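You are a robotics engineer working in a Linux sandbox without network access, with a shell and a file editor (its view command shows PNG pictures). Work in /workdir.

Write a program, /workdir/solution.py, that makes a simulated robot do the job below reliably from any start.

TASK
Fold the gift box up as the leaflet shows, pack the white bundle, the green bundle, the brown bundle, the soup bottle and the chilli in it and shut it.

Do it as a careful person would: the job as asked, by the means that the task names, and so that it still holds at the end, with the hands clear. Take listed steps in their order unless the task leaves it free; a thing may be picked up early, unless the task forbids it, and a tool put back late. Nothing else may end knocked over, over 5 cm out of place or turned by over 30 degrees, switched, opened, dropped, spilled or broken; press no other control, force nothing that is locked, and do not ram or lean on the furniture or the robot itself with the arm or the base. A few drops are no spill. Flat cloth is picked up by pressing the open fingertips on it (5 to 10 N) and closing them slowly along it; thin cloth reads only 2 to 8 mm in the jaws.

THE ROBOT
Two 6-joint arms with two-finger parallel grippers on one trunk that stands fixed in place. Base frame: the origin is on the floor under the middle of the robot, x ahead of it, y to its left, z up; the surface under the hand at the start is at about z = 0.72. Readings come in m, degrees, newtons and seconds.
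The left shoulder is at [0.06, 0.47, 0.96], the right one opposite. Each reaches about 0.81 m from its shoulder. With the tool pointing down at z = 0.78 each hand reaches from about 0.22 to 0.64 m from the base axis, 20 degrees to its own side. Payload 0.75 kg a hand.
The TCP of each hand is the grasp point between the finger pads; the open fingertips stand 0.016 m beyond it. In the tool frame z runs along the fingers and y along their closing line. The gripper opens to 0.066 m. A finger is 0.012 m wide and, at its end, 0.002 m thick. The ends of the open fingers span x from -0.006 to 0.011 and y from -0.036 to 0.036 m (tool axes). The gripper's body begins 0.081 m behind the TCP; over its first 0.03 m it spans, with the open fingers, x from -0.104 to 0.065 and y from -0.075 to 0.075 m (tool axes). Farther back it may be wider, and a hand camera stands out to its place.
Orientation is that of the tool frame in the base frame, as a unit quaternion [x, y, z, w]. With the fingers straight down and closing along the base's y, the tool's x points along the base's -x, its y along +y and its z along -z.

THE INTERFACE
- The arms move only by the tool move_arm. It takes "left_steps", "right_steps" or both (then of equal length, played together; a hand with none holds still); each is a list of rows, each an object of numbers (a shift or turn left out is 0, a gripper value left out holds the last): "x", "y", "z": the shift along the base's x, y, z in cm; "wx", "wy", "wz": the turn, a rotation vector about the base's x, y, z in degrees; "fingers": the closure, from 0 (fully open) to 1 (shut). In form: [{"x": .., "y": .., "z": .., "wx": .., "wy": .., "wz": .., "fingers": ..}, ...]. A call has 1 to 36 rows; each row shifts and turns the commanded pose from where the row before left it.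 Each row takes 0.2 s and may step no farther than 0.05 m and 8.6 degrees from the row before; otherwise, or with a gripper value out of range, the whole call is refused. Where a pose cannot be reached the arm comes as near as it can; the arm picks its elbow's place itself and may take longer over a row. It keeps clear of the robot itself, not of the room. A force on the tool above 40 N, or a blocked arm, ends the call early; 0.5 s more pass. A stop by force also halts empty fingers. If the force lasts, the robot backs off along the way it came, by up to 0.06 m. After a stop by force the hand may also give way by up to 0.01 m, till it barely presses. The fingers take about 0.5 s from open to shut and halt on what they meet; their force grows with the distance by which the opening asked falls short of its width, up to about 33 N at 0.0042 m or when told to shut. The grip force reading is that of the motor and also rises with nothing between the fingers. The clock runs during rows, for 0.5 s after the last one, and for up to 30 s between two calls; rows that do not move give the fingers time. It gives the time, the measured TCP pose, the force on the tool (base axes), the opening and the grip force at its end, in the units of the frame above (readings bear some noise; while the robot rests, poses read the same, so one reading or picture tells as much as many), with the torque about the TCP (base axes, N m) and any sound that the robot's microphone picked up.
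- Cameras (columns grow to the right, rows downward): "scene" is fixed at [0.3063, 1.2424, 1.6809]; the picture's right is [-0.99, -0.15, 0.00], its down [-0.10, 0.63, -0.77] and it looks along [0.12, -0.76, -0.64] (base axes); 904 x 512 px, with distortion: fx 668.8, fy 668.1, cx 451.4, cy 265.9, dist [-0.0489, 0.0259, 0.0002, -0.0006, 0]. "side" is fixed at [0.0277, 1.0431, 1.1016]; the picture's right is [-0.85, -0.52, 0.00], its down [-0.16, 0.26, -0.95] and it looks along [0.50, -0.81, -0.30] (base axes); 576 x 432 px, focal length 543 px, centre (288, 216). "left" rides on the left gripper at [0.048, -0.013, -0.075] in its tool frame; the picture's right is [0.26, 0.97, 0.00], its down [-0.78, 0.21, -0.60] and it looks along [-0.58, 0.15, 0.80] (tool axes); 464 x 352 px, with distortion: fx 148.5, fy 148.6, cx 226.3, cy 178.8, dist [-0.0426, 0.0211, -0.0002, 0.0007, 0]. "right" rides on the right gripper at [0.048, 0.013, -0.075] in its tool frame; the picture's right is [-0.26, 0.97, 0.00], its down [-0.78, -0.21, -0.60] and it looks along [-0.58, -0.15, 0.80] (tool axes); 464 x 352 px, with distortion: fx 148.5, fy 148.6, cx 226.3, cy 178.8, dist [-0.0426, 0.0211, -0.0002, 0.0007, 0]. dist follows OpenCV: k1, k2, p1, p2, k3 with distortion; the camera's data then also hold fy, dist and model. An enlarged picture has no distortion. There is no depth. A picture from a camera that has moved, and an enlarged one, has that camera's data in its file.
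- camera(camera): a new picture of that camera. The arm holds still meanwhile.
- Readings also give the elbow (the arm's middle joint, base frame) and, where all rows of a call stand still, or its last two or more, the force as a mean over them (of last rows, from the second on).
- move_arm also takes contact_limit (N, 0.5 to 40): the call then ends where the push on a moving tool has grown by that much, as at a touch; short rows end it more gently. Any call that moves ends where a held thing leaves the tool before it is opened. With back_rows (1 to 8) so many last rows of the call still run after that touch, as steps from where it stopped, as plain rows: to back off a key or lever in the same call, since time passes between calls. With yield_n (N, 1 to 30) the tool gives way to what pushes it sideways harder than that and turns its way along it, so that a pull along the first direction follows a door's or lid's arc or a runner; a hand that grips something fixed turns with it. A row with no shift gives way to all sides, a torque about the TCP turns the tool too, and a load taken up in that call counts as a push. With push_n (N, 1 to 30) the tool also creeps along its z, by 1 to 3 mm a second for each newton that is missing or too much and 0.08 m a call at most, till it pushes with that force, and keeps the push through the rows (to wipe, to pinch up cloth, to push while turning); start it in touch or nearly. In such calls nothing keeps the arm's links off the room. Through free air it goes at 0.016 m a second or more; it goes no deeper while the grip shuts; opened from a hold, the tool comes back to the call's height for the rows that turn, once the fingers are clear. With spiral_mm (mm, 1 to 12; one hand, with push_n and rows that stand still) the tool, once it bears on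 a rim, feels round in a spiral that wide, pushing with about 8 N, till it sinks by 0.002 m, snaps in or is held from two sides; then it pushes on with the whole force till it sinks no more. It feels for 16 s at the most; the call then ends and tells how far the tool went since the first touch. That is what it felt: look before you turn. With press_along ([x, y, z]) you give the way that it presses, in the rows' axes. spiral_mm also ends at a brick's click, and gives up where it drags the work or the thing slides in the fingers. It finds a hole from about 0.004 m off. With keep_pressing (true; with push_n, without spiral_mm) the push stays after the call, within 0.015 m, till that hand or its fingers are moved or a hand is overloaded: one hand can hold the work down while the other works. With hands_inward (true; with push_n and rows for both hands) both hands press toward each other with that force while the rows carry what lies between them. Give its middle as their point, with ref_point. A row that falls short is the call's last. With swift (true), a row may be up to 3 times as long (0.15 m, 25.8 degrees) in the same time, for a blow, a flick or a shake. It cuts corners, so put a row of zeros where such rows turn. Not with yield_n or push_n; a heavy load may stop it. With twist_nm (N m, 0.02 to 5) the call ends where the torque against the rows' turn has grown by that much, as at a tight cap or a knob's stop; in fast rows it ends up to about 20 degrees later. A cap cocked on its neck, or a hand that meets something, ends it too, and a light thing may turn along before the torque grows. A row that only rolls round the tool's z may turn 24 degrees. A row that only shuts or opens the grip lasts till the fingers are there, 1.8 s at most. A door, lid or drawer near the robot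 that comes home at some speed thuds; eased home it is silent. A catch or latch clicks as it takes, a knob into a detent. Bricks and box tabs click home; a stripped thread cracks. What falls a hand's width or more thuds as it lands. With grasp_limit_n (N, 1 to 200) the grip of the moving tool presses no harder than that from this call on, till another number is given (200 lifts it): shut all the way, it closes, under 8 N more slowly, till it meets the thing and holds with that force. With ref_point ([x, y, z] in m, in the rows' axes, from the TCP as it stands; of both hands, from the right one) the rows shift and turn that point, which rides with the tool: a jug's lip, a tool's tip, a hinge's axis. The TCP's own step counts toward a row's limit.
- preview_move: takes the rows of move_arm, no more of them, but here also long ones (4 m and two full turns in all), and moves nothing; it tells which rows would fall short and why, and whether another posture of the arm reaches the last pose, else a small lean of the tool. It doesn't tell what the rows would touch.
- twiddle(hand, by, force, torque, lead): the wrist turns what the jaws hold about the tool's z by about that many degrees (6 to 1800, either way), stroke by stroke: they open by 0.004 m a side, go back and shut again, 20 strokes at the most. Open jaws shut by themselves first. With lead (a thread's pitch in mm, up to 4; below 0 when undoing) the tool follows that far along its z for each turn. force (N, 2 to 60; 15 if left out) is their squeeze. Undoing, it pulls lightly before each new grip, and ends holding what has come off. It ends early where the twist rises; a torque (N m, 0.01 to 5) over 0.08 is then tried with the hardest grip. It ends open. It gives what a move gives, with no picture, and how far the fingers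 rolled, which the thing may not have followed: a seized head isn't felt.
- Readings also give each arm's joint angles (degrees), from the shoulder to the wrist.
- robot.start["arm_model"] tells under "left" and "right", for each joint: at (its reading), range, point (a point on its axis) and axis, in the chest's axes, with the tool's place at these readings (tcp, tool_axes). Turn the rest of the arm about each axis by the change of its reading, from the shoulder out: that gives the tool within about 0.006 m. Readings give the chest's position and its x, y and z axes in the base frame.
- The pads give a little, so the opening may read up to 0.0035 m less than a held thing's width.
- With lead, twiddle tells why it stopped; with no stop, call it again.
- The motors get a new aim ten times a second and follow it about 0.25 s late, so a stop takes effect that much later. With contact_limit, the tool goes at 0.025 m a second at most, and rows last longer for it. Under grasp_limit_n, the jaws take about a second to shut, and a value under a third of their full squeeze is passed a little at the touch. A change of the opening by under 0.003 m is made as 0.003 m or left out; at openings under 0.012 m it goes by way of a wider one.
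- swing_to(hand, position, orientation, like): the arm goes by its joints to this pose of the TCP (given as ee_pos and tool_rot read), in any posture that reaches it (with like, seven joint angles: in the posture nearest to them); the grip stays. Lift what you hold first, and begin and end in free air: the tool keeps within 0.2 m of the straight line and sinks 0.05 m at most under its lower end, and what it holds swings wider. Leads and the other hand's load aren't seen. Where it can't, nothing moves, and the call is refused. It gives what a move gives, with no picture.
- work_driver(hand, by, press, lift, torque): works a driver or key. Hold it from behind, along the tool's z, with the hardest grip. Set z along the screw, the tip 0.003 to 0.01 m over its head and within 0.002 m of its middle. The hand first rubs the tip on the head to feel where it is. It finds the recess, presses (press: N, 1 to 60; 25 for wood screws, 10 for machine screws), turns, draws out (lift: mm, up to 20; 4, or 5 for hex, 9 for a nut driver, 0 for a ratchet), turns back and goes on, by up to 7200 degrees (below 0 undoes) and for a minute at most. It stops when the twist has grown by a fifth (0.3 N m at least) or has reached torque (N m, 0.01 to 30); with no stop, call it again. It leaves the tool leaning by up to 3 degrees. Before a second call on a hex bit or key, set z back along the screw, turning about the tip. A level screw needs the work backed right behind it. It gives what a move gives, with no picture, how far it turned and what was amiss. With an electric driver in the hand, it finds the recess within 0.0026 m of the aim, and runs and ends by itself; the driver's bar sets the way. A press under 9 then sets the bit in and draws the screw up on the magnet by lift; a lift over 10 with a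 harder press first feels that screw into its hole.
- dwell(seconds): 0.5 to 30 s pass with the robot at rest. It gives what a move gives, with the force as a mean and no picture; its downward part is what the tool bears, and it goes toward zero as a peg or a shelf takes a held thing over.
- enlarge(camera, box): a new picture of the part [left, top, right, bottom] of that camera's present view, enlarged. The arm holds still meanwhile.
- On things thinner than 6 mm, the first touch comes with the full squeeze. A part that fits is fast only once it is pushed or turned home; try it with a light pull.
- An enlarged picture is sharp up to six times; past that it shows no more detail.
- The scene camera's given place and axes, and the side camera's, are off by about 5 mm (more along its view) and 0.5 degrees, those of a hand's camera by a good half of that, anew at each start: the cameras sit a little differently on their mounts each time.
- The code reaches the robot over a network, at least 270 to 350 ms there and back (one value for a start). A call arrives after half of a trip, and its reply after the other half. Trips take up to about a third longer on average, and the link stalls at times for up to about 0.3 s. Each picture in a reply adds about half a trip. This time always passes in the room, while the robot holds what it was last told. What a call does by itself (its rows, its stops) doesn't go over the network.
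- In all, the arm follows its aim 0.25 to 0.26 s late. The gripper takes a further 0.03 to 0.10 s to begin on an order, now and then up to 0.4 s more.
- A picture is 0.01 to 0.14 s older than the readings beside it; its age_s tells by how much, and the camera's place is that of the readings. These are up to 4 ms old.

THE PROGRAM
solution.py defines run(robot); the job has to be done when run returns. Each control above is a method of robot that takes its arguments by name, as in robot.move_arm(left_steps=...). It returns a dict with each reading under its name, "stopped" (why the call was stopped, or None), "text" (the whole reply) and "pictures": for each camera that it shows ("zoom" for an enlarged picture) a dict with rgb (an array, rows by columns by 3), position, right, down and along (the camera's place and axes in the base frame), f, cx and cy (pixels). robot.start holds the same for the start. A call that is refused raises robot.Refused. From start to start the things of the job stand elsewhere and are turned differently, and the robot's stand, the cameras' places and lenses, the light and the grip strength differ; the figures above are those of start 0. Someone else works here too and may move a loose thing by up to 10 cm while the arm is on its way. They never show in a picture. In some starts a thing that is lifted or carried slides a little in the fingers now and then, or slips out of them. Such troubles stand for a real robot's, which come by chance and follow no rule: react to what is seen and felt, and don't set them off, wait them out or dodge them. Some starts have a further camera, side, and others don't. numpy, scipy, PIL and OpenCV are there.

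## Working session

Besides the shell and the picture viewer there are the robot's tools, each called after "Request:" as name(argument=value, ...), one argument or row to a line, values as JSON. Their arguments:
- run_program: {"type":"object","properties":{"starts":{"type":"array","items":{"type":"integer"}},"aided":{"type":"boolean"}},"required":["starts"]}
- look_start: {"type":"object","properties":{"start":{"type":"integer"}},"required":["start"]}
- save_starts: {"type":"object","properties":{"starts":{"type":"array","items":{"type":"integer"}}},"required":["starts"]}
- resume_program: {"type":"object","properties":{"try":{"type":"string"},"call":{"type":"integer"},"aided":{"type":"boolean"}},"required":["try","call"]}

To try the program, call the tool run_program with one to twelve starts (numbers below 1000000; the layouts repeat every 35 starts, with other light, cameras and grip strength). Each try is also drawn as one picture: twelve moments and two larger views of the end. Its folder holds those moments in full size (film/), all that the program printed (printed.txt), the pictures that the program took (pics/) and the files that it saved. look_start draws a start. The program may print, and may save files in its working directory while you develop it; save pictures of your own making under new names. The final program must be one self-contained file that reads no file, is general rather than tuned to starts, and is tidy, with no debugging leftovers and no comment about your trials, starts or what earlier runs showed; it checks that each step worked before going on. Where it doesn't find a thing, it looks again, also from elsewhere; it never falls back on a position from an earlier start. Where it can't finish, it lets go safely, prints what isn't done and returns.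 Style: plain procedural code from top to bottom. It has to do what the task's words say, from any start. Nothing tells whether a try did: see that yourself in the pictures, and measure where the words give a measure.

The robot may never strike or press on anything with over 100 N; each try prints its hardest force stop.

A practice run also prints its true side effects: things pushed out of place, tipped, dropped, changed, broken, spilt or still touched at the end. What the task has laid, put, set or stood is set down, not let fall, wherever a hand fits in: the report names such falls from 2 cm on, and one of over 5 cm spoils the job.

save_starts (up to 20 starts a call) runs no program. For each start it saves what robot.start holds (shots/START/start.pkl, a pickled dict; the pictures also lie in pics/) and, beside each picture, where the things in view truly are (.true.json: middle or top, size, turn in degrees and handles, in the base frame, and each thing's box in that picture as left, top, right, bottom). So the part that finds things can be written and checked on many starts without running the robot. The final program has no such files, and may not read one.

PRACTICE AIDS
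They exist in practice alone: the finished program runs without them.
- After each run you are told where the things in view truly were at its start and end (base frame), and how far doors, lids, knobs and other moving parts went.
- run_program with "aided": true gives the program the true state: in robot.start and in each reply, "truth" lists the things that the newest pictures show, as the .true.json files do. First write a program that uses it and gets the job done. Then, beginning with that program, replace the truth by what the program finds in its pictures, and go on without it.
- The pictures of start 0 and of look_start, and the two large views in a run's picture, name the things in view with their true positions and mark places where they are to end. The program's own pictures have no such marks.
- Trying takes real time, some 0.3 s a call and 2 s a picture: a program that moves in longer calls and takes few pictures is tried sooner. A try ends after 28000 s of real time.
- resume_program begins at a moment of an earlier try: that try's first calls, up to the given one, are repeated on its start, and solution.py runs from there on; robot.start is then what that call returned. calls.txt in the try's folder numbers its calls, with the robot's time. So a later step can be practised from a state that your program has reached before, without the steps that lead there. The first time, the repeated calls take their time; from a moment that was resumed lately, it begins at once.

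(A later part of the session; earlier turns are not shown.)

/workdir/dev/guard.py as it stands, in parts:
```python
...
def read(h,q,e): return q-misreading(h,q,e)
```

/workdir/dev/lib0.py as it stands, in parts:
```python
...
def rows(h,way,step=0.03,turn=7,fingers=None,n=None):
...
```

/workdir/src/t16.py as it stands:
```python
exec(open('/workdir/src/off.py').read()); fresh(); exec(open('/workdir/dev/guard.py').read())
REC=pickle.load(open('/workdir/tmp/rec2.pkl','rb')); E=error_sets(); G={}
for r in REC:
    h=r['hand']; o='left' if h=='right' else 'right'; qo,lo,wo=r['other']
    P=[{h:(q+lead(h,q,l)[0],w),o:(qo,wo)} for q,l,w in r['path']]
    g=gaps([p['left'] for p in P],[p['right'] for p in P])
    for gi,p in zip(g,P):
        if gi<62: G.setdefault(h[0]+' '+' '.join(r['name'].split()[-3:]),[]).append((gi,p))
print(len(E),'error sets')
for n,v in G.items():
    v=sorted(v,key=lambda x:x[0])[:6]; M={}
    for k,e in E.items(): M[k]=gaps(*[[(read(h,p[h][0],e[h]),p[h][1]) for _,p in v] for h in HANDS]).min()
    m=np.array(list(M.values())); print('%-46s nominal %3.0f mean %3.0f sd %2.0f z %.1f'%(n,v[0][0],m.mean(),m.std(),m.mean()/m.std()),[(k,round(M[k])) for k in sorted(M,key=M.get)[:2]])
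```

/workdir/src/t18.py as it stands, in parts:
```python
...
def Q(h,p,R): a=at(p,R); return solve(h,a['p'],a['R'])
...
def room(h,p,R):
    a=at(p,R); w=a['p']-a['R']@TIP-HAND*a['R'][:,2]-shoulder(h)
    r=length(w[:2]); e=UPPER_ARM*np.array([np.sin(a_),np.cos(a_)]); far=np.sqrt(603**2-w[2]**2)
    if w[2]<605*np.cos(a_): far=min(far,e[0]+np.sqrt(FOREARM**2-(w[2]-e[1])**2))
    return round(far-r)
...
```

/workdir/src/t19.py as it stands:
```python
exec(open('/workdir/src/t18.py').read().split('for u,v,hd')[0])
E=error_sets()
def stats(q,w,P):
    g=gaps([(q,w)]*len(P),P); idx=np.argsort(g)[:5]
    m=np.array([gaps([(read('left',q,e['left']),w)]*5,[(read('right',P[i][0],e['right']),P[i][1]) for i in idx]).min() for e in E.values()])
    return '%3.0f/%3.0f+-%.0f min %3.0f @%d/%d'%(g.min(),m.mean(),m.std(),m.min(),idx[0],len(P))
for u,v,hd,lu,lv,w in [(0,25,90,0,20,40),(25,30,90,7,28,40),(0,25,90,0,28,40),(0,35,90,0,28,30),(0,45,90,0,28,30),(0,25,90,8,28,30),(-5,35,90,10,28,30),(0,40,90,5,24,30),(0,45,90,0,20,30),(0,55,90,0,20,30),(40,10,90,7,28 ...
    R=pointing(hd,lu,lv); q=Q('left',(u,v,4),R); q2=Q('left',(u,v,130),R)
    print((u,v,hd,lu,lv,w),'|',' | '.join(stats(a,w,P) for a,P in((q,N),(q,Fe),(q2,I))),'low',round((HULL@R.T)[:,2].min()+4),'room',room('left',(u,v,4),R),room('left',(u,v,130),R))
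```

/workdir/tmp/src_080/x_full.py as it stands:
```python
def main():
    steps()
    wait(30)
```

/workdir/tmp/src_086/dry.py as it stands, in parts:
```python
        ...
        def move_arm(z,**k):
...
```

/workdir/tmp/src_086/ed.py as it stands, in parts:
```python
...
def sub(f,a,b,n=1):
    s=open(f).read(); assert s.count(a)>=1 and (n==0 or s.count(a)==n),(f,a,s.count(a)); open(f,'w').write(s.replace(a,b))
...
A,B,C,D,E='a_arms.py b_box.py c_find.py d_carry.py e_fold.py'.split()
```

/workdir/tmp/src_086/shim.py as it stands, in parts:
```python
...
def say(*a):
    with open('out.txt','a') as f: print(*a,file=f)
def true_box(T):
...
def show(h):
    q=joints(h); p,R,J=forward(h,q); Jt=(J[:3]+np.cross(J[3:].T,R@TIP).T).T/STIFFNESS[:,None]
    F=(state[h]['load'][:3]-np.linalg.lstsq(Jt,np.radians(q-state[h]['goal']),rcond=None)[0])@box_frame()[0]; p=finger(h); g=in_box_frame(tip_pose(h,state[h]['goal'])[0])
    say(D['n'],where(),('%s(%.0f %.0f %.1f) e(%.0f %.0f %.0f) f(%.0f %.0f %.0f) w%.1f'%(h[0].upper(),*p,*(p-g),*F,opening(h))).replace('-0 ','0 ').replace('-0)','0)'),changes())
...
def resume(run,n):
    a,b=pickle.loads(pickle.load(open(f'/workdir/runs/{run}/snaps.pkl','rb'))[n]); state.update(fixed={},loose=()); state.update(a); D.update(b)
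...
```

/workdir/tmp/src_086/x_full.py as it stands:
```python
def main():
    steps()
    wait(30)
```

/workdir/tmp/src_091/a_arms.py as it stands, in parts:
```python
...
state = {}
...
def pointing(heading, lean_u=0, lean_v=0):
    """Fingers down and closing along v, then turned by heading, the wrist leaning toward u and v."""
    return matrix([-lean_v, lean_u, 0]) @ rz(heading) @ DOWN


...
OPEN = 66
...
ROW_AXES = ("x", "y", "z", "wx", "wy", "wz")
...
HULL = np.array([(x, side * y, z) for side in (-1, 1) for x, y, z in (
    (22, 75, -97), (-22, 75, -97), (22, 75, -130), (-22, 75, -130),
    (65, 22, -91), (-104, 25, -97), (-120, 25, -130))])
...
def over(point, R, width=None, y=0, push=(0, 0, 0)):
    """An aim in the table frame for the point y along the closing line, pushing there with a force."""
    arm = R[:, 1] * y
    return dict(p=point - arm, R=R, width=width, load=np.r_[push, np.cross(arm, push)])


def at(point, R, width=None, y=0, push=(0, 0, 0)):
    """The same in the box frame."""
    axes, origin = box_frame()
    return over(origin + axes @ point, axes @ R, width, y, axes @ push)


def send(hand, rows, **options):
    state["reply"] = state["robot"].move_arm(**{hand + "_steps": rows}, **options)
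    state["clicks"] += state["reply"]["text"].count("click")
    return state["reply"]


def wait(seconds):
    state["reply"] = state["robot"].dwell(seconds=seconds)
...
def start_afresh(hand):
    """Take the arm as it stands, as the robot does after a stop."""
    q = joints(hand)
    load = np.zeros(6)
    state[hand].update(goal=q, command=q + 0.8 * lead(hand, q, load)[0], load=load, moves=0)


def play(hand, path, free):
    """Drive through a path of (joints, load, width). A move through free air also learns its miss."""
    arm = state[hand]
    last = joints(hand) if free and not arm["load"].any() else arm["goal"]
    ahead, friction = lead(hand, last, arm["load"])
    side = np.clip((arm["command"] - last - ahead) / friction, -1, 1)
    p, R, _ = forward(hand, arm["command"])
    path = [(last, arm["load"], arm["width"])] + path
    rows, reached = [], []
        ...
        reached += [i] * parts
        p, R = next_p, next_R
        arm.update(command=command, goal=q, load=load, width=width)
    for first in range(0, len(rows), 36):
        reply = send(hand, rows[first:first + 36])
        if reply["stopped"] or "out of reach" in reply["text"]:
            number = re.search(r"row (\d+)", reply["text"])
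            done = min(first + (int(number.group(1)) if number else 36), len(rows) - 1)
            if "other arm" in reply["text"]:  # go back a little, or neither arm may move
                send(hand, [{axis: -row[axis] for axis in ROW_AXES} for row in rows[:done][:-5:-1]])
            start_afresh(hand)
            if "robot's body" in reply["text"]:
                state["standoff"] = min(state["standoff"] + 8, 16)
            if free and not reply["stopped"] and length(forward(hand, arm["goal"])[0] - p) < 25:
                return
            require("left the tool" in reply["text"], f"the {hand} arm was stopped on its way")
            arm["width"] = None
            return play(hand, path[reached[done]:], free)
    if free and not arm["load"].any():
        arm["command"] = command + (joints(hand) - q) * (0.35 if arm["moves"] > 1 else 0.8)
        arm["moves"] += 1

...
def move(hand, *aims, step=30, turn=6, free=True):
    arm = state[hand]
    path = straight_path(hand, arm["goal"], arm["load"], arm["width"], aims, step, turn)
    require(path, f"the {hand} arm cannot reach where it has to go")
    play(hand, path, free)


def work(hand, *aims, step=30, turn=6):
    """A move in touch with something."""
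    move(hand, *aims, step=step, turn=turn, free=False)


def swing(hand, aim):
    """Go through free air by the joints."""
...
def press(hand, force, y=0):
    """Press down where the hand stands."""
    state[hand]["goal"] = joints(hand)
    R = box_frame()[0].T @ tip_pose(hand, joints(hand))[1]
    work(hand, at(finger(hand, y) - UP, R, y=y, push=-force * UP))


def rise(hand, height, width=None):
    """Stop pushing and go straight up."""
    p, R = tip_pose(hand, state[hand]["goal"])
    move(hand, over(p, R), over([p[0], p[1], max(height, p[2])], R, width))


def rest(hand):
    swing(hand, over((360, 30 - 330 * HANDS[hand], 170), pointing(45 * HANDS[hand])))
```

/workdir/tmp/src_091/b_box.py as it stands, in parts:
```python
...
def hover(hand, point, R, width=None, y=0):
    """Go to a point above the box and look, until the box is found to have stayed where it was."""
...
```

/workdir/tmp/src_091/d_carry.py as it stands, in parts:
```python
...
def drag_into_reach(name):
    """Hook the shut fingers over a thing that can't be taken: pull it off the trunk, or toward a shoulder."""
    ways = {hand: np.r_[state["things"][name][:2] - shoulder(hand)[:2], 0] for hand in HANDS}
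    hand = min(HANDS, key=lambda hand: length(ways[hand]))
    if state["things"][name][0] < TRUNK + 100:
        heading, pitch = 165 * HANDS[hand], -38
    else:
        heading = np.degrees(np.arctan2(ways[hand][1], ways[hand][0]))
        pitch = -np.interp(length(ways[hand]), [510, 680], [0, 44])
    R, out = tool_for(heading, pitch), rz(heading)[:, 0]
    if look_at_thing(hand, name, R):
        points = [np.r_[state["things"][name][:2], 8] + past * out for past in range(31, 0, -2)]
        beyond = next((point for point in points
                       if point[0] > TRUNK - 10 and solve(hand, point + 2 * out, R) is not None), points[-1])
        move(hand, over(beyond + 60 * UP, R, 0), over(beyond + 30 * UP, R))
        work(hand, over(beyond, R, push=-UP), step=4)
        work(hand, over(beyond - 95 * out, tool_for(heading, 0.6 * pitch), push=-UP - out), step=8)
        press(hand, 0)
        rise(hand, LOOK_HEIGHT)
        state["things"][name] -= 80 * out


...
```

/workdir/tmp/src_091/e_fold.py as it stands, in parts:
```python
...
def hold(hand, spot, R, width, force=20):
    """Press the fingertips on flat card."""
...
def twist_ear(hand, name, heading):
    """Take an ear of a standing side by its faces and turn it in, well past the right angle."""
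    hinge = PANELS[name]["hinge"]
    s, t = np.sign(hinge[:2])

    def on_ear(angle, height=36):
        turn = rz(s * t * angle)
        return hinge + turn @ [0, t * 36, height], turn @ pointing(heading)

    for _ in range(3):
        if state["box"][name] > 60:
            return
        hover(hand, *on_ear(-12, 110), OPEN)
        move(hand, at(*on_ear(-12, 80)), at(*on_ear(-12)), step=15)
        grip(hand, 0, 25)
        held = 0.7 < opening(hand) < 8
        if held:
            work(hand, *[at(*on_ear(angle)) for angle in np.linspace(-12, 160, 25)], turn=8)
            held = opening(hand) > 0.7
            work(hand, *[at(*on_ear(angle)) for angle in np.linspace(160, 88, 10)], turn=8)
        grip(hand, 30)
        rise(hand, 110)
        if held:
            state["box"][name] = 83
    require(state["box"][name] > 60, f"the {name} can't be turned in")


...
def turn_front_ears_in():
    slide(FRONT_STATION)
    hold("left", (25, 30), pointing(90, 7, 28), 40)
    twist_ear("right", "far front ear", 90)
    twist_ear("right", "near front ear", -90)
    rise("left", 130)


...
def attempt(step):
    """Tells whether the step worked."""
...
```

```bash
cd /workdir/src; cat > t20.py <<'E'
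exec(open('/workdir/src/t19.py').read().split('for u,v,hd,lu,lv,w')[0])
for u,v,hd,lu,lv,w in [(-8,40,90,10,28,0),(-6,45,90,8,28,0),(-5,50,90,6,28,0),(-5,55,90,8,24,0),(-8,55,90,10,20,0),(-8,50,90,10,24,0),(0,60,90,0,28,0),(-5,60,90,6,24,0)]:
    R=pointing(hd,lu,lv); q=Q('left',(u,v,4),R); q2=Q('left',(u,v,130),R); H=HULL@R.T+[u,v,3]
    print((u,v,hd,lu,lv,w),'|',' | '.join(stats(a,w,P) for a,P in((q,N),(q,Fe),(q2,I))),'room',room('left',(u,v,4),R),H[np.argsort(H[:,2])][[0,4,5]].round().tolist())
E
python3 t20.py
```

```text
(-8, 40, 90, 10, 28, 0) |  28/ 28+-6 min  19 @62/80 |  57/ 54+-7 min  42 @45/79 |  44/ 42+-4 min  34 @82/88 room 84 [[28.0, 176.0, 34.0], [81.0, 102.0, 64.0], [83.0, 63.0, 85.0]]
(-6, 45, 90, 8, 28, 0) |  29/ 29+-6 min  20 @62/80 |  61/ 58+-7 min  46 @64/79 |  48/ 46+-4 min  40 @82/88 room 92 [[28.0, 181.0, 36.0], [81.0, 107.0, 67.0], [-68.0, 112.0, 87.0]]
(-5, 50, 90, 6, 28, 0) |  30/ 30+-6 min  20 @58/80 |  64/ 62+-6 min  53 @64/79 |  52/ 51+-4 min  44 @82/88 room 100 [[27.0, 187.0, 37.0], [79.0, 113.0, 70.0], [-70.0, 117.0, 85.0]]
(-5, 55, 90, 8, 24, 0) |  28/ 28+-6 min  19 @62/80 |  61/ 59+-7 min  47 @45/79 |  54/ 52+-5 min  43 @83/88 room 91 [[30.0, 189.0, 45.0], [-16.0, 218.0, 75.0], [83.0, 72.0, 89.0]]
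(-8, 55, 90, 10, 20, 0) |  22/ 22+-5 min  14 @57/80 |  55/ 53+-7 min  41 @45/79 |  47/ 47+-6 min  36 @83/88 room 79 [[30.0, 185.0, 53.0], [-14.0, 213.0, 87.0], [83.0, 65.0, 87.0]]
(-8, 50, 90, 10, 24, 0) |  26/ 27+-5 min  18 @62/80 |  58/ 55+-7 min  43 @45/79 |  49/ 48+-5 min  38 @83/88 room 84 [[29.0, 183.0, 44.0], [-15.0, 213.0, 76.0], [83.0, 66.0, 86.0]]
(0, 60, 90, 0, 28, 0) |  31/ 31+-6 min  21 @61/80 |  68/ 66+-6 min  56 @53/79 |  61/ 58+-5 min  48 @1/88 room 119 [[25.0, 197.0, 40.0], [75.0, 125.0, 78.0], [-75.0, 125.0, 78.0]]
(-5, 60, 90, 6, 24, 0) |  28/ 29+-6 min  20 @58/80 |  65/ 63+-7 min  53 @55/79 |  59/ 56+-6 min  47 @83/88 room 100 [[27.0, 194.0, 46.0], [-19.0, 223.0, 75.0], [-70.0, 121.0, 90.0]]
```

```bash
cd /workdir/runs; grep -H -A2 "robot's body" 07[5-9]*/out.txt 08*/out.txt 09*/out.txt | cut -c1-260; echo; grep -h " ! " 07[5-9]*/out.txt 08*/out.txt 09*/out.txt | sed 's/^[0-9]* //; s/[0-9.]\+/N/g' | sort | uniq -c | sort -rn | cut -c1-220; for s in 24011 14030; do echo "## $s"; awk '/== shut_lid/,0' 094_start$s/out.txt | cut -c1-170 | head -24; done
```

```text
083_start30/out.txt:59 ! ["right hand out of reach, approached as far as the arm can: row 4 (row 4: the arm would meet the robot's body; short by 0.019 m and 0.0 degrees)"]
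083_start30/out.txt:60 ! ["right hand out of reach, approached as far as the arm can: row 8 (row 8: the arm would meet the robot's body; short by 0.003 m and 0.0 degrees)"]
083_start30/out.txt-60 drag_near:11 R(-47 -464 32.4) e(0 0 0) f(0 0 0) w0.0 [344,232,-7,t0]
083_start30/out.txt-TROUBLE 60 Trouble('the right arm was stopped on its way') clear_table:1080 bring:1040 drag_nearer:969 work:301 move:296 play:1655 play:265 
--
083_start30/out.txt:-72.74976713391635 85 right hand would fall short: row 23, 24, 25, 26, 27, 28, 29, 30, 31, 32, 33, 34, 35 (row 23: the arm would meet the robot's body; short by 0.006 m and 0.0 degrees; no clear posture reaches the last pose from here)
083_start30/out.txt:-162.46883124932742 9 right hand would fall short: row 17, 18, 19, 20, 21, 22, 23, 24, 25, 26, 27, 28, 29, 30, 31, 32, 33, 34, 35 (row 17: the arm would meet the robot's body; short by 0.007 m and 0.0 degrees; no clear posture reaches the l
083_start30/out.txt-DONE 328 t174 {'x': 344, 'y': 232, 'yaw': -7, 'Ba': 0, 'Li': 0, 'Fl': 0, 'FS': 0, 'FBE': 0, 'FW': 0, 'NS': 0, 'NBE': 0, 'NW': 0}
--
094_start20018/out.txt:331 ! ["left hand out of reach, approached as far as the arm can: row 2 (row 2: the arm would meet the robot's body; short by 0.003 m and 0.0 degrees)"]
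094_start20018/out.txt-331 pry:30 L(-135 1 2.9) e(0 0 0) f(0 0 0) w46.4 
094_start20018/out.txt-TROUBLE 331 Trouble('the left arm was stopped on its way') pry_sides:1281 pry:1190 work:304 move:299 play:1666 play:270 
--
094_start20018/out.txt:334 ! ["left hand out of reach, approached as far as the arm can: row 1 (row 1: the arm would meet the robot's body; short by 0.004 m and 0.0 degrees)"]
094_start20018/out.txt-335 let_go:5 R(-97 -431 167.0) e(-2 -1 -1) f(0 0 2) w65.8 
094_start20018/out.txt-336 let_go:6 R(-97 -431 167.0) e(-2 -1 -1) f(0 0 2) w65.8 

     44 ! ['heard: click, click']
     31 ! ['stopped in row N (right hand): the held thing left the tool; the commanded pose is now the measured one']
      2 ! ['stopped in row N (right hand): the force on the tool passed its limit at N N (the readings are from after the stop); the commanded pose is now the measured one']
      2 ! ['right hand out of reach, approached as far as the arm can: row N (row N: the arm would meet the other arm; short by N m and N degrees)']
      2 ! ["right hand out of reach, approached as far as the arm can: row N (row N: the arm would meet the robot's body; short by N m and N degrees)"]
      2 ! ["left hand out of reach, approached as far as the arm can: row N (row N: the arm would meet the robot's body; short by N m and N degrees)"]
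      1 ! ['stopped in row N (left hand): the force on the tool passed its limit at N N (the readings are from after the stop); the commanded pose is now the measured one']
      1 ! ['left hand out of reach, approached as far as the arm can: row N (row N: the arm would meet the other arm; short by N m and N degrees)']
      1 ! ["right hand out of reach, approached as far as the arm can: row N (row N: the arm can't take that pose from this posture; short by N m and N degrees)"]
## 24011
== shut_lid 814 t1861
819 hold_wall:4 see r 135/1.00 [ 1.6 -0.   0.2] Fl63/45
821 hold_wall:6 R(-1 -80 56.3) e(-1 1 2) f(0 0 -5) w0.0 
822 hold_wall:8 R(0 -79 56.2) e(1 1 1) f(-2 -2 -17) w0.0 FFE91
825 push_lid_:9 L(8 71 85.8) e(8 -1 17) f(-2 -2 -7) w64.6 Ba90 Li43 FBE92 NBE92
826 lower_lid:2 L(7 59 78.2) e(7 -2 10) f(0 -2 -7) w65.6 Li45 FBE90
827 lower_lid:5 L(7 58 78.1) e(7 -2 10) f(-1 -1 -9) w65.0 Li46
828 lower_lid:5 L(7 58 78.2) e(7 -2 10) f(-1 -1 -10) w65.3 
829 lower_lid:5 L(7 59 77.9) e(7 -2 10) f(-2 1 -11) w64.6 
830 lower_lid:5 L(7 59 77.9) e(7 -2 10) f(-2 1 -13) w65.0 
831 lower_lid:5 L(7 59 77.7) e(7 -2 10) f(-2 0 -15) w64.6 
832 lower_lid:5 L(7 59 77.6) e(7 -2 10) f(-2 0 -17) w64.3 
TROUBLE 832 Trouble("the lid's wings did not go in") shut_lid:1541 push_lid_over:1495 
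833 let_go:5 L(7 58 77.6) e(0 0 1) f(0 0 0) w64.6 
834 let_go:6 L(7 58 77.6) e(0 0 1) f(0 0 0) w64.6 
837 let_go:5 R(1 -79 56.1) e(0 0 1) f(0 0 -1) w0.0 [403,-64,1,t0] FBE86 NS89 NBE87
838 let_go:6 R(0 -80 44.3) e(-1 -1 -11) f(-2 -2 9) w15.7 [403,-68,1,t0] To83 In96 FFE90
839 ! ['stopped in row 5 (right hand): the held thing left the tool; the commanded pose is now the measured one']
== shut_lid 841 t1921
845 hold_wall:4 see r 116/1.00 [ 1.  -0.1  0.6] NBE82/86 FBE80/86
848 hold_wall:4 see r 125/0.99 [1.  0.3 0.7] NBE82/86 FBE80/86
850 hold_wall:6 R(-1 -80 55.9) e(-1 1 2) f(0 0 -6) w0.0 [399,-73,0,t0] NBE86
851 hold_wall:8 R(-1 -80 55.9) e(0 1 1) f(-2 -2 -16) w0.0 
854 push_lid_:9 L(-5 71 64.2) e(-5 -1 -4) f(1 -3 0) w65.9 Li44 FBE90 FFE91 NBE90
## 14030
== shut_lid 843 t2015
847 hold_wall:4 see r 133/0.99 [-0.2 -0.   0.3] FBE75/78 Fl63/44
849 hold_wall:6 R(1 -79 59.4) e(1 2 5) f(-1 -1 -7) w0.0 [400,-63,-2,t0] FFE91
850 hold_wall:8 R(2 -78 59.1) e(0 0 1) f(0 -1 -18) w0.0 
853 push_lid_:9 L(35 104 71.2) e(35 31 3) f(1 -13 -5) w64.8 [407,-70,-3,t0] Fr91 Ba35 Li80 FBE110 FW95 NFE91
TROUBLE 853 Trouble('the back wall did not come up') shut_lid:1541 push_lid_over:1493 
854 let_go:5 L(35 101 74.5) e(0 -3 4) f(0 0 -2) w64.4 [407,-71,-3,t0] Ba40 Li76
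855 let_go:6 L(35 101 74.9) e(0 -3 5) f(0 0 -3) w64.4 
858 let_go:5 R(8 -82 59.0) e(0 0 1) f(0 0 -1) w0.0 [403,-69,0,t0] FBE83 NBE84 NFE90
859 let_go:6 R(8 -77 63.4) e(0 6 5) f(-1 -2 -4) w12.8 [403,-68,0,t0] Fr90 To83 In96 NFE91
== shut_lid 861 t2062
865 hold_wall:4 see r 121/0.99 [-0.3 -0.8 -0.6] NBE79/84 FBE75/83
868 hold_wall:4 see r 119/0.99 [ 0.  -0.3 -0.4] NBE79/84 FBE75/83
870 hold_wall:6 R(0 -77 58.9) e(0 4 5) f(0 0 -8) w0.0 [402,-72,-1,t0] NFE90
871 hold_wall:8 R(0 -77 58.8) e(1 1 1) f(0 0 -19) w0.0 
874 push_lid_:9 L(-5 72 64.4) e(-5 0 -4) f(1 -3 0) w66.0 [403,-72,-1,t0] Ba90 Li49 FBE90 NBE90
875 lower_lid:2 L(-5 61 60.8) e(-5 0 -7) f(0 -2 2) w66.0 Li60
876 lower_lid:2 L(-5 61 61.0) e(-5 0 -7) f(0 2 3) w66.0 
877 push_lid_:16 R(0 -77 59.3) e(0 0 1) f(1 1 -2) w0.0 
879 lower_lid:2 L(-1 60 61.6) e(-1 2 -3) f(-1 1 1) w66.0 Li65 FW93
881 bend:1 R(2 -62 101.5) e(2 -5 0) f(0 4 0) w0.0 [406,-70,0,t0] Ba86 Li75 Fl67 FBE89 FFE90 NBE89
882 lower_lid:2 L(1 63 60.7) e(1 5 -4) f(-1 -2 2) w66.0 Fl68
883 bend:1 R(3 -60 100.8) e(3 -6 -1) f(0 6 1) w0.0 [407,-70,0,t0] Fl82
884 lower_lid:2 L(2 63 60.7) e(2 5 -4) f(-1 -3 2) w66.0 Fl87
```

```bash
cd /workdir/src; cat ed.py; python3 - <<'E'
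exec(open('ed.py').read())
sub(E,'hold("left", (25, 30), pointing(90, 7, 28), 40)','hold("left", (-5, 50), pointing(90, 6, 28), 0)  # shut fingers fit between the back ears')
sub(A,'''            if "other arm" in reply["text"]:  # go back a little, or neither arm may move
                send(hand, [{axis: -row[axis] for axis in ROW_AXES} for row in rows[:done][:-5:-1]])
            start_afresh(hand)
            if "robot's body" in reply["text"]:
                state["standoff"] = min(state["standoff"] + 8, 16)
''','''            back_off(hand, rows[:done], reply["text"])
''')
sub(A,'''def play(hand, path, free):''','''def back_off(hand, rows, report):
    """After a stop, get clear of the other arm or the trunk: the robot allows no move that near them."""
    if "other arm" in report:
        send(hand, [{axis: -row[axis] for axis in ROW_AXES} for row in rows[:-5:-1]])
    elif "robot's body" in report:
        send(hand, [{"x": 1.5}])
        state["standoff"] = min(state["standoff"] + 8, 16)
    start_afresh(hand)


def play(hand, path, free):''')
E
cat > x_in.py <<'E'
def main():
    resume('094_start16002',455)
    def ears(): b=true_box(D['truth']); return np.array([b['far back ear'],b['near back ear'],b['far side'],b['near side'],b['x'],b['y'],b['yaw']])
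    for u,v in [(-5,50),(-11,56),(1,56),(-15,50),(5,50)]:
        hold("left", (u, v), pointing(90, 6, 28), 0); say((u,v),ears()); rise('left',130)
    hold("left", (-10, 10), pointing(90, 0, 20), 0)
    say(attempt(lambda:twist_ear("right", "near front ear", -90)),ears()); show('left'); show('right')
    turn_front_ears_in(); say(ears()); rest('right')
    def trunk():
        swing('left',over((290,330,120),pointing(-90),56)); move('left',over((290,330,5),pointing(-90))); work('left',over((230,330,5),pointing(-90,-3,0)),step=3)
    say(attempt(trunk)); show('left')
E
./mk x_in.py
```

```text
import re
def sub(f,a,b,n=1):
    s=open(f).read(); assert s.count(a)>=1 and (n==0 or s.count(a)==n),(f,a,s.count(a)); open(f,'w').write(s.replace(a,b))
def func(f,name,text):
    s=open(f).read(); m=re.search(r'(?ms)^def %s\(.*?(?=^\S|\Z)'%name,s); assert m,name
    open(f,'w').write(s[:m.start()]+(text.strip('\n')+'\n\n\n' if text else '')+s[m.end():])
A,B,C,D,E='a_arms.py b_box.py c_find.py d_carry.py e_fold.py'.split()
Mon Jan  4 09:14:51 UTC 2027
```

Request:
resume_program(
  try="094_start16002",
  call=455,
  aided=true,
)

```text
start 16002: the program ran to its end; ended at 1378 s after 100 calls; force stops 0; side effects: gift box is still touched; picture: runs/097_start16002/film.png
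truly, at the start (base frame, m): gift box middle [0.378, 0.171, 0.721], turned -6.0 degrees; white bundle middle [0.377, -0.069, 0.73], turned -6.0 degrees; gift box inside top [0.378, 0.173, 0.723], turned -6.0 degrees; green bundle middle [0.509, -0.294, 0.73], turned 177.0 degrees; brown bundle middle [0.586, -0.085, 0.73], turned -17.0 degrees; soup bottle middle [0.607, -0.234, 0.732], turned 180.0 degrees; chilli middle [0.43, -0.197, 0.733], turned -16.0 degrees; gift box front wall middle [0.366, 0.064, 0.721], turned to -0.0 degrees (shut 90.0, open 0.0); gift box wall top middle [0.363, 0.034, 0.721], turned to -0.0 degrees (shut 90.0, open 0.0); gift box right side middle [0.505, 0.158, 0.721], turned to 0.0 degrees (shut 90.0, open 0.0); gift box back wall middle [0.389, 0.279, 0.721], turned to -0.0 degrees (shut 90.0, open 0.0); gift box right front ear middle [0.494, 0.051, 0.721], turned to -0.0 degrees (shut 90.0, open 0.0); gift box inner wall middle [0.36, 0.005, 0.721], turned to -0.0 degrees (shut 90.0, open 0.0); gift box left side middle [0.25, 0.185, 0.721], turned to -0.0 degrees (shut 90.0, open 0.0); gift box left front ear middle [0.239, 0.078, 0.721], turned to -0.0 degrees (shut 90.0, open 0.0); gift box right back ear middle [0.516, 0.265, 0.721], turned to 0.0 degrees (shut 90.0, open 0.0)
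truly, at the end (base frame, m): gift box middle [0.384, -0.021, 0.721], turned 1.0 degrees; white bundle middle [0.432, -0.546, 0.73], turned -90.0 degrees; gift box inside top [0.384, -0.02, 0.723], turned 1.0 degrees; green bundle middle [0.37, -0.548, 0.73], turned 91.0 degrees; brown bundle middle [0.534, -0.469, 0.73], turned -44.0 degrees; soup bottle middle [0.493, -0.549, 0.732], turned -90.0 degrees; gift box back wall middle [0.383, 0.087, 0.721], turned to 0.0 degrees (shut 90.0, open 0.0); gift box left back ear middle [0.309, 0.059, 0.749], turned to 83.4 degrees (shut 90.0, open 0.0); gift box right back ear middle [0.456, 0.062, 0.748], turned to 82.8 degrees (shut 90.0, open 0.0); gift box left front ear middle [0.31, -0.113, 0.749], turned to 65.1 degrees (shut 90.0, open 0.0); gift box left side middle [0.282, -0.023, 0.748], turned to 87.4 degrees (shut 90.0, open 0.0); gift box right side middle [0.486, -0.02, 0.748], turned to 89.2 degrees (shut 90.0, open 0.0); gift box lid middle [0.381, 0.19, 0.721], turned to -0.0 degrees (shut 90.0, open 0.0); gift box right front ear middle [0.458, -0.102, 0.748], turned to 83.3 degrees (shut 90.0, open 0.0); gift box front wall middle [0.386, -0.13, 0.721], turned to -0.0 degrees (shut 90.0, open 0.0); gift box wall top middle [0.387, -0.16, 0.721], turned to 0.0 degrees (shut 90.0, open 0.0)
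truly, parts that move: gift box front wall turns from 90 (shut) to 0 (open) degrees: -0 at the start, -0 to -0 on the way, -0 at the end; gift box wall top turns from 90 (shut) to 0 (open) degrees: -0 at the start, -0 to -0 on the way, 0 at the end; gift box right side turns from 90 (shut) to 0 (open) degrees: 0 at the start, 0 to 90.4 on the way, 89.2 at the end; gift box back wall turns from 90 (shut) to 0 (open) degrees: -0 at the start, -0 to -0 on the way, 0 at the end; gift box right front ear turns from 90 (shut) to 0 (open) degrees: -0 at the start, -44 to 154.9 on the way, 83.3 at the end; gift box inner wall turns from 90 (shut) to 0 (open) degrees: -0 at the start, -0 to -0 on the way, -0 at the end; gift box left side turns from 90 (shut) to 0 (open) degrees: -0 at the start, -0 to 91.7 on the way, 87.4 at the end; gift box left front ear turns from 90 (shut) to 0 (open) degrees: -0 at the start, -33.3 to 126.7 on the way, 65.1 at the end
Trouble: the right arm was stopped on its way.
```

```bash
cd /workdir/runs; cut -c1-230 097_start16002/out.txt
```

```text
458 hold:2 see l 166/1.00 [-0.3 -1.4  0.3] 
460 hold:4 L(-5 49 7.0) e(0 -1 4) f(1 -2 -4) w0.0 [388,-19,1,t0] FS89 FBE83 NS90 NBE84 NFE-33
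461 hold:5 L(-5 48 6.6) e(0 0 1) f(0 -1 -21) w0.0 [389,-20,1,t0]
(-5, 50) [ 82.9  83.5  88.9  89.5 389.  -20.    1. ]
465 hold:2 see l 149/1.00 [0.8 0.9 0.3] 
467 hold:4 L(-8 56 6.9) e(3 0 4) f(0 -1 -3) w0.0 [390,-21,1,t0] NBE83
468 hold:5 L(-7 55 6.5) e(1 0 1) f(0 0 -21) w0.0 [390,-22,1,t0]
(-11, 56) [ 82.9  83.4  88.9  89.5 390.  -22.    1. ]
472 hold:2 see l 149/1.00 [ 0.2 -0.   0.3] 
474 hold:4 L(1 54 7.2) e(0 -2 4) f(0 0 -3) w0.0 [391,-23,1,t0] FFE-44
475 hold:5 L(1 54 6.7) e(0 0 1) f(0 0 -20) w0.0 NS89
(1, 56) [ 82.9  83.4  88.9  89.4 391.  -23.    1. ]
479 hold:2 see l 161/1.00 [-0.2 -0.1  0.4] 
481 hold:4 L(-14 47 6.8) e(1 -3 4) f(0 1 -2) w0.0 [392,-25,1,t0]
482 hold:5 L(-13 46 6.6) e(1 -1 1) f(0 0 -21) w0.0 [392,-26,1,t0]
(-15, 50) [ 82.9  83.4  88.9  89.4 392.  -26.    1. ]
486 hold:2 see l 148/1.00 [0.8 0.1 0.3] 
488 hold:4 L(6 47 7.1) e(1 -3 4) f(1 -1 -3) w0.0 [393,-27,1,t0]
489 hold:5 L(6 47 6.6) e(1 -1 1) f(0 -1 -21) w0.0 
(5, 50) [ 82.9  83.4  88.9  89.4 393.  -27.    1. ]
493 hold:2 see l 179/1.00 [-0.3 -2.3  0.3] 
495 hold:4 L(-8 8 6.7) e(2 -2 4) f(0 0 -2) w0.0 [393,-28,1,t0]
496 hold:5 L(-8 7 6.4) e(0 0 1) f(0 0 -21) w0.0 [393,-27,1,t0]
499 twist_ear:12 see r 95/0.96 [0.7 0.1 0.1] 
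501 twist_ear:14 R(-111 -114 34.4) e(-1 0 -2) f(0 -1 3) w1.9 NFE-14
502 ! ['right hand out of reach, approached as far as the arm can: row 22 (row 22: the arm would meet the other arm; short by 0.002 m and 3.0 degrees)']
503 twist_ear:17 R(-66 -71 33.9) e(0 0 0) f(0 0 0) w1.9 NS91 NFE102
504 let_go:5 R(-65 -71 33.1) e(1 -1 0) f(-1 0 1) w1.9 NS92 NFE101
505 let_go:6 R(-65 -72 33.1) e(1 -1 0) f(-1 0 0) w17.0 NFE91
508 let_go:5 L(-9 5 6.3) e(0 0 1) f(1 -1 -2) w0.0 NS87 NFE65
509 let_go:6 L(-8 5 6.2) e(1 0 1) f(1 -3 -3) w12.7 [391,-27,1,t0]
False [ 82.8  83.4  88.9  87.4 383.  -20.    1. ]
512 main:6 L(-27 394 164.1) e(-2 4 -6) f(-8 2 17) w14.9 [383,-20,1,t0]
512 main:6 R(-37 -270 172.0) e(0 0 2) f(0 0 -2) w17.0 
516 slide:6 see l 136/0.96 [-0.2 -0.4 -0.4] NFE-33/65
519 slide:6 see l 135/0.95 [-0.4 -0.7 -0.3] NFE-34/65
522 hold:2 see l 125/0.94 [-0.1 -0.9 -0.2] NFE-30/65
524 hold:4 L(-5 48 6.9) e(0 -2 4) f(1 -1 -3) w0.0 [384,-21,1,t0]
525 hold:5 L(-4 48 6.5) e(1 -1 1) f(0 1 -20) w0.0 
528 twist_ear:12 see r 179/0.98 [ 0.1 -0.8 -0.1] NFE-35/65
530 twist_ear:14 R(109 -115 34.2) e(0 -2 -2) f(0 0 1) w1.9 FS90 FFE-12
531 twist_ear:17 R(87 -44 34.5) e(-3 0 -1) f(1 1 0) w2.5 FS88 FFE155
532 twist_ear:19 R(65 -79 34.9) e(-2 0 -1) f(0 0 0) w1.9 FS89 FFE88
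533 twist_ear:20 R(65 -80 35.0) e(-1 -1 -1) f(0 0 1) w29.8 FFE83
537 twist_ear:12 see r 73/0.92 [ 1.4 -0.2 -0.4] NFE-34/65
539 twist_ear:14 R(-111 -114 35.1) e(-1 0 -1) f(0 0 2) w0.0 
540 twist_ear:20 R(-111 -114 35.1) e(-1 0 -1) f(0 0 2) w30.1 
544 twist_ear:12 see r 74/0.94 [ 1.5 -0.1 -0.2] NFE-35/65
546 twist_ear:14 R(-110 -116 33.2) e(-1 -3 -3) f(0 0 4) w0.0 
547 twist_ear:20 R(-110 -116 33.2) e(-1 -3 -3) f(0 0 4) w30.1 
551 twist_ear:12 see r 72/0.94 [ 1.6 -0.2 -0.2] NFE-35/65
553 twist_ear:14 R(-111 -117 33.6) e(-1 -4 -2) f(0 0 3) w0.0 
554 twist_ear:20 R(-111 -116 33.7) e(-2 -3 -2) f(0 0 3) w30.1 
FAIL 555 Trouble("the near front ear can't be turned in") turn_front_ears_in:1308 twist_ear:1275 require:32 
```

```bash
cd /workdir/src; python3 - <<'E'
exec(open('ed.py').read())
sub(E,'''    for _ in range(3):
        if state["box"][name] > 60:
            return
        hover(hand, *on_ear(-12, 110), OPEN)
        move(hand, at(*on_ear(-12, 80)), at(*on_ear(-12)), step=15)
''','''    for start in (-12, 55, -12, 55):  # an ear that has slipped out of the fingers stands half turned
        if state["box"][name] > 60:
            return
        hover(hand, *on_ear(start, 110), OPEN)
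        move(hand, at(*on_ear(start, 80)), at(*on_ear(start)), step=15)
''')
sub(E,'np.linspace(-12, 160, 25)','np.linspace(start, 160, 25)')
sub(E,'''            start_afresh(hand)
            press(hand, 0)
''','''            press(hand, 0)
            start_afresh(hand)
''')
sub(A,'''    state["reply"] = state["robot"].move_arm(**{hand + "_steps": rows}, **options)
''','''    try:
        state["reply"] = state["robot"].move_arm(**{hand + "_steps": rows}, **options)
    except state["robot"].Refused:
        start_afresh(hand)
        raise
''')
E
./mk x_in.py
```

```text
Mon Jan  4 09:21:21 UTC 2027
```

Request:
resume_program(
  try="094_start16002",
  call=455,
  aided=true,
)

```text
start 16002: the program ran to its end; ended at 1429 s after 119 calls; force stops 0; side effects: none; picture: runs/098_start16002/film.png
truly, at the start (base frame, m): gift box middle [0.378, 0.171, 0.721], turned -6.0 degrees; white bundle middle [0.377, -0.069, 0.73], turned -6.0 degrees; gift box inside top [0.378, 0.173, 0.723], turned -6.0 degrees; green bundle middle [0.509, -0.294, 0.73], turned 177.0 degrees; brown bundle middle [0.586, -0.085, 0.73], turned -17.0 degrees; soup bottle middle [0.607, -0.234, 0.732], turned 180.0 degrees; chilli middle [0.43, -0.197, 0.733], turned -16.0 degrees; gift box front wall middle [0.366, 0.064, 0.721], turned to -0.0 degrees (shut 90.0, open 0.0); gift box wall top middle [0.363, 0.034, 0.721], turned to -0.0 degrees (shut 90.0, open 0.0); gift box right side middle [0.505, 0.158, 0.721], turned to 0.0 degrees (shut 90.0, open 0.0); gift box back wall middle [0.389, 0.279, 0.721], turned to -0.0 degrees (shut 90.0, open 0.0); gift box right front ear middle [0.494, 0.051, 0.721], turned to -0.0 degrees (shut 90.0, open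 0.0); gift box inner wall middle [0.36, 0.005, 0.721], turned to -0.0 degrees (shut 90.0, open 0.0); gift box left side middle [0.25, 0.185, 0.721], turned to -0.0 degrees (shut 90.0, open 0.0); gift box left front ear middle [0.239, 0.078, 0.721], turned to -0.0 degrees (shut 90.0, open 0.0); gift box right back ear middle [0.516, 0.265, 0.721], turned to 0.0 degrees (shut 90.0, open 0.0)
truly, at the end (base frame, m): gift box middle [0.389, -0.024, 0.722], turned 2.0 degrees; white bundle middle [0.432, -0.546, 0.73], turned -90.0 degrees; gift box inside top [0.389, -0.023, 0.723], turned 2.0 degrees; green bundle middle [0.37, -0.548, 0.73], turned 91.0 degrees; brown bundle middle [0.534, -0.469, 0.73], turned -44.0 degrees; soup bottle middle [0.493, -0.549, 0.732], turned -90.0 degrees; chilli middle [0.309, -0.545, 0.733], turned -45.0 degrees; gift box lid flap middle [0.381, 0.285, 0.722], turned to 0.0 degrees (shut 90.0, open 0.0); gift box inner wall middle [0.393, -0.192, 0.722], turned to -0.0 degrees (shut 90.0, open 0.0); gift box wall top middle [0.393, -0.162, 0.722], turned to 0.0 degrees (shut 90.0, open 0.0); gift box front wall middle [0.392, -0.132, 0.722], turned to 0.0 degrees (shut 90.0, open 0.0); gift box left front ear middle [0.318, -0.107, 0.749], turned to 84.2 degrees (shut 90.0, open 0.0); gift box lid middle [0.383, 0.187, 0.721], turned to 0.0 degrees (shut 90.0, open 0.0); gift box right front ear middle [0.464, -0.104, 0.748], turned to 83.1 degrees (shut 90.0, open 0.0); gift box left lid wing middle [0.266, 0.187, 0.722], turned to 0.0 degrees (shut 90.0, open 0.0); gift box right lid wing middle [0.501, 0.193, 0.722], turned to 0.1 degrees (shut 90.0, open 0.0)
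truly, parts that move: gift box front wall turns from 90 (shut) to 0 (open) degrees: -0 at the start, -0 to -0 on the way, 0 at the end; gift box wall top turns from 90 (shut) to 0 (open) degrees: -0 at the start, -0 to -0 on the way, 0 at the end; gift box right side turns from 90 (shut) to 0 (open) degrees: 0 at the start, 0 to 91 on the way, 89.3 at the end; gift box back wall turns from 90 (shut) to 0 (open) degrees: -0 at the start, -0 to -0 on the way, -0 at the end; gift box right front ear turns from 90 (shut) to 0 (open) degrees: -0 at the start, -44 to 154.8 on the way, 83.1 at the end; gift box inner wall turns from 90 (shut) to 0 (open) degrees: -0 at the start, -0 to -0 on the way, -0 at the end; gift box left side turns from 90 (shut) to 0 (open) degrees: -0 at the start, -0 to 91.4 on the way, 88.7 at the end; gift box left front ear turns from 90 (shut) to 0 (open) degrees: -0 at the start, -33.3 to 156.3 on the way, 84.2 at the end
Trouble: the right arm was stopped on its way.
Trouble: the left arm was stopped on its way.
```

```bash
cd /workdir/runs; tail -n +21 098_start16002/out.txt | cut -c1-230 
```

```text
493 hold:2 see l 178/1.00 [-0.6 -2.4  0.3] 
495 hold:4 L(-9 8 6.2) e(1 -2 3) f(0 0 -2) w0.0 [393,-26,1,t0]
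496 hold:5 L(-9 8 5.9) e(0 0 1) f(0 -1 -21) w0.0 
499 twist_ear:12 see r 92/0.98 [0.3 0.2 0.4] 
501 twist_ear:14 R(-110 -115 34.5) e(-1 -2 -1) f(0 0 2) w1.9 NS90 NFE-12
502 ! ['right hand out of reach, approached as far as the arm can: row 22 (row 22: the arm would meet the other arm; short by 0.002 m and 3.0 degrees)']
503 twist_ear:17 R(-65 -70 34.5) e(0 0 0) f(0 0 0) w1.9 NFE102
504 let_go:4 R(-64 -71 33.2) e(1 0 0) f(-1 -1 2) w1.9 NS91 NFE101
505 let_go:6 R(-65 -71 31.9) e(-2 0 -1) f(0 0 1) w17.0 NFE91
508 let_go:4 L(-10 5 6.5) e(1 -2 2) f(1 -1 -2) w0.0 [393,-27,1,t0] NS88 NFE65
509 let_go:6 L(-8 3 7.1) e(2 -2 1) f(-2 3 2) w14.9 [393,-27,2,t0]
False [ 82.9  83.4  88.9  88.4 393.  -27.    2. ]
512 main:6 L(-25 387 169.6) e(-2 -2 0) f(0 1 1) w14.9 
512 main:6 R(-42 -268 170.5) e(-4 2 1) f(1 -1 0) w17.0 
516 slide:6 see l 139/0.92 [-0.4 -1.  -0.7] NFE-40/65
519 hold:2 see l 139/0.91 [-0.4 -1.3 -0.7] NFE-44/65 FFE-47/-44
521 hold:4 L(1 22 6.5) e(1 -3 4) f(1 -1 -3) w0.0 [394,-28,2,t0]
522 hold:5 L(1 22 6.4) e(0 0 1) f(0 0 -15) w0.0 
523 drag:7 L(-2 25 6.2) e(-3 3 0) f(0 -1 -18) w0.0 [384,-20,1,t0]
524 drag:7 L(0 24 6.2) e(-1 2 0) f(3 -3 -14) w0.0 [386,-21,1,t0]
525 drag:8 L(1 23 6.4) e(1 -1 1) f(0 0 -1) w0.0 [387,-22,1,t0]
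529 slide:6 see l 138/0.93 [-0.  -1.1  0.1] NFE-43/65
532 hold:2 see l 126/0.93 [ 0.2 -1.2  0.2] NFE-39/65
534 hold:4 L(-6 47 7.1) e(-1 -3 4) f(0 0 -3) w0.0 [388,-23,1,t0]
535 hold:5 L(-5 46 6.3) e(1 -1 0) f(0 0 -20) w0.0 [389,-24,1,t0]
538 twist_ear:12 see r 169/0.98 [-0.4 -0.7  0.4] NS94/88 NFE-37/65
540 twist_ear:14 R(109 -115 33.8) e(-1 -2 -2) f(-2 -1 3) w1.9 FS91 FFE-12
541 twist_ear:17 R(86 -43 34.1) e(-3 1 -2) f(1 0 1) w2.5 FS89 FFE155
542 twist_ear:19 R(64 -79 34.2) e(-2 0 -2) f(1 1 0) w1.9 FFE88
543 twist_ear:20 R(65 -80 34.9) e(-1 -1 -1) f(1 1 0) w30.1 FFE83
547 twist_ear:12 see r 77/0.91 [1.1 0.4 0.1] NFE-39/65
549 twist_ear:14 R(-112 -115 33.4) e(-3 -1 -3) f(0 0 4) w0.0 
550 twist_ear:20 R(-112 -115 33.4) e(-3 -1 -3) f(0 0 4) w30.1 
554 twist_ear:12 see r 85/0.92 [ 0.8 -0.2  0.3] NFE-36/65
556 twist_ear:14 R(-73 -99 34.8) e(-1 0 -1) f(0 0 2) w1.9 NFE54
557 twist_ear:17 R(-89 -44 34.5) e(1 0 -2) f(0 0 2) w2.5 NS87 NFE156
558 twist_ear:19 R(-66 -80 34.4) e(0 0 -2) f(0 0 2) w1.9 [389,-24,2,t0] NS89 NFE88
559 twist_ear:20 R(-66 -80 35.7) e(0 -1 0) f(0 0 0) w29.8 NFE84
[ 82.8  83.4  89.3  88.7 389.  -24.    2. ]
565 ! ["left hand out of reach, approached as far as the arm can: row 14 (row 14: the arm would meet the robot's body; short by 0.003 m and 0.0 degrees)"]
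566 trunk:1 L(-113 359 7.1) e(0 0 0) f(0 0 0) w55.5 
567 let_go:4 L(-111 359 6.3) e(1 -1 0) f(1 -1 -2) w55.5 
568 let_go:6 L(-110 359 6.3) e(2 1 0) f(-1 0 0) w65.7 
571 let_go:4 R(-34 -272 169.9) e(0 0 0) f(0 0 0) w29.8 
572 let_go:6 R(-35 -272 168.9) e(0 0 -1) f(0 0 2) w45.0 
False
574 main:10 L(-18 389 170.1) e(1 2 0) f(0 -1 -1) w65.7 
DONE 574 t1429 {'x': 389, 'y': -24, 'yaw': 2, 'Fr': 0, 'To': 0, 'In': 0, 'Li': 0, 'Fl': 0, 'FFE': 83, 'FW': 0, 'NFE': 84, 'NW': 0, 'Ba': 0}
```

```bash
cd /workdir/src; ./mk x_rec2.py; python3 dry.py 0 | cut -c1-60; python3 t16.py; ./mk x_full.py; P=TROUBLE python3 dry.py 3 30 | cut -c1-60; ./mk; cp ../solution.py ../tmp/final_099.py; mkdir -p ../tmp/src_099; cp [a-e]_*.py ../tmp/src_099/; md5sum ../solution.py; awk 'length>120' ../solution.py; python3 -c "print([n%35 for n in (25032,26041,27030,28030,29013,30018,31019,32003,33022,34009,35031,36020)])"
```

```text
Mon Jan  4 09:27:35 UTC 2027
0 DONE 467 t1087 {'x': 428, 'y': 296, 'yaw': -25, 'Fr': 0, '
42 error sets
l raise_sides_ fold_up:NS push_over:NS         nominal  48 mean  49 sd  5 z 10.8 [('65', 41), ('135', 41)]
l raise_sides_ fold_up:FS push_over:FS         nominal  61 mean  62 sd  4 z 14.1 [('47', 54), ('43', 54)]
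l raise_sides_ twist_ear:NBE                   nominal  51 mean  48 sd  6 z 7.7 [('3', 38), ('38', 38)]
r turn_front_e twist_ear:NFE                   nominal  31 mean  31 sd  6 z 5.0 [('10530', 21), ('65', 21)]
l turn_front_e rise                            nominal  62 mean  63 sd  7 z 9.6 [('47', 50), ('36', 52)]
r fold_front_w pry:In hover                    nominal  54 mean  56 sd  7 z 7.8 [('47', 44), ('65', 45)]
r fold_front_w pry:In                          nominal  52 mean  51 sd  5 z 10.9 [('65', 44), ('135', 44)]
l fold_front_w hold                            nominal  62 mean  62 sd  7 z 9.1 [('65', 52), ('135', 52)]
r fold_front_w roll_inner_w                    nominal  36 mean  35 sd  5 z 6.9 [('12176', 25), ('30', 25)]
r fold_front_w roll_inner_w pinch_walls        nominal  29 mean  30 sd  6 z 5.2 [('12176', 19), ('30', 20)]
l fold_front_w lock_front_w rise               nominal  39 mean  34 sd  5 z 6.5 [('4048', 24), ('12176', 25)]
l fold_front_w lock_front_w                    nominal  39 mean  36 sd  6 z 5.8 [('4048', 24), ('12176', 25)]
l lock_front_w hold_wall_to rise               nominal  50 mean  49 sd  5 z 10.3 [('53', 40), ('3', 43)]
l lock_front_w hold_wall_to hover              nominal  31 mean  30 sd  6 z 4.7 [('53', 19), ('48', 20)]
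l fold_front_w lock_front_w hold_wall_to       nominal  36 mean  34 sd  6 z 5.3 [('76', 24), ('41', 24)]
r fold_front_w lock_front_w rise               nominal  38 mean  36 sd  8 z 4.7 [('70', 23), ('75', 23)]
r raise_wings_ rest                            nominal  35 mean  34 sd  7 z 5.1 [('70', 22), ('53', 22)]
l raise_wings_:NW fold_up:NW hover             nominal  53 mean  55 sd  4 z 12.7 [('47', 45), ('12176', 46)]
l raise_wings_:NW fold_up:NW push_over:NW      nominal  28 mean  29 sd  5 z 6.3 [('12176', 20), ('75', 22)]
l raise_wings_:FW fold_up:FW hover             nominal  45 mean  46 sd  5 z 8.7 [('51', 35), ('75', 38)]
l raise_wings_:FW fold_up:FW push_over:FW      nominal  32 mean  34 sd  4 z 8.2 [('75', 25), ('12176', 26)]
l raise_wings_:FW fold_up:Fl push_over:Fl      nominal  43 mean  45 sd  4 z 11.7 [('43', 37), ('36', 38)]
r raise_wings_:FW rise                         nominal  46 mean  46 sd  3 z 15.0 [('47', 40), ('51', 41)]
l raise_wings_:FW rest                         nominal  49 mean  50 sd  3 z 16.9 [('12176', 44), ('47', 45)]
l shut_lid push_lid_ove lower_lid              nominal  61 mean  64 sd  5 z 13.0 [('36', 56), ('3032', 58)]
r shut_lid push_lid_ove                        nominal  49 mean  52 sd  4 z 12.4 [('3032', 45), ('52', 47)]
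r shut_lid tuck_flap bend                      nominal  26 mean  28 sd  5 z 5.7 [('10530', 20), ('11160', 20)]
l shut_lid tuck_flap lower_lid                 nominal  23 mean  25 sd  4 z 6.2 [('10530', 18), ('65', 18)]
r shut_lid tuck_flap                           nominal  28 mean  29 sd  5 z 5.7 [('12176', 20), ('11160', 21)]
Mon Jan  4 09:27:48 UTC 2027

3 DONE 664 t1400 {'x': 444, 'y': 152, 'yaw': 18, 'Fr': 0, 'T

30 DONE 672 t1424 {'x': 344, 'y': 232, 'yaw': -7, 'Fr': 0, '
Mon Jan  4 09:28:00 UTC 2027
a745ce0c1335006cda1173042a17cd99  ../solution.py
[7, 1, 10, 30, 33, 23, 9, 13, 17, 24, 31, 5]
```

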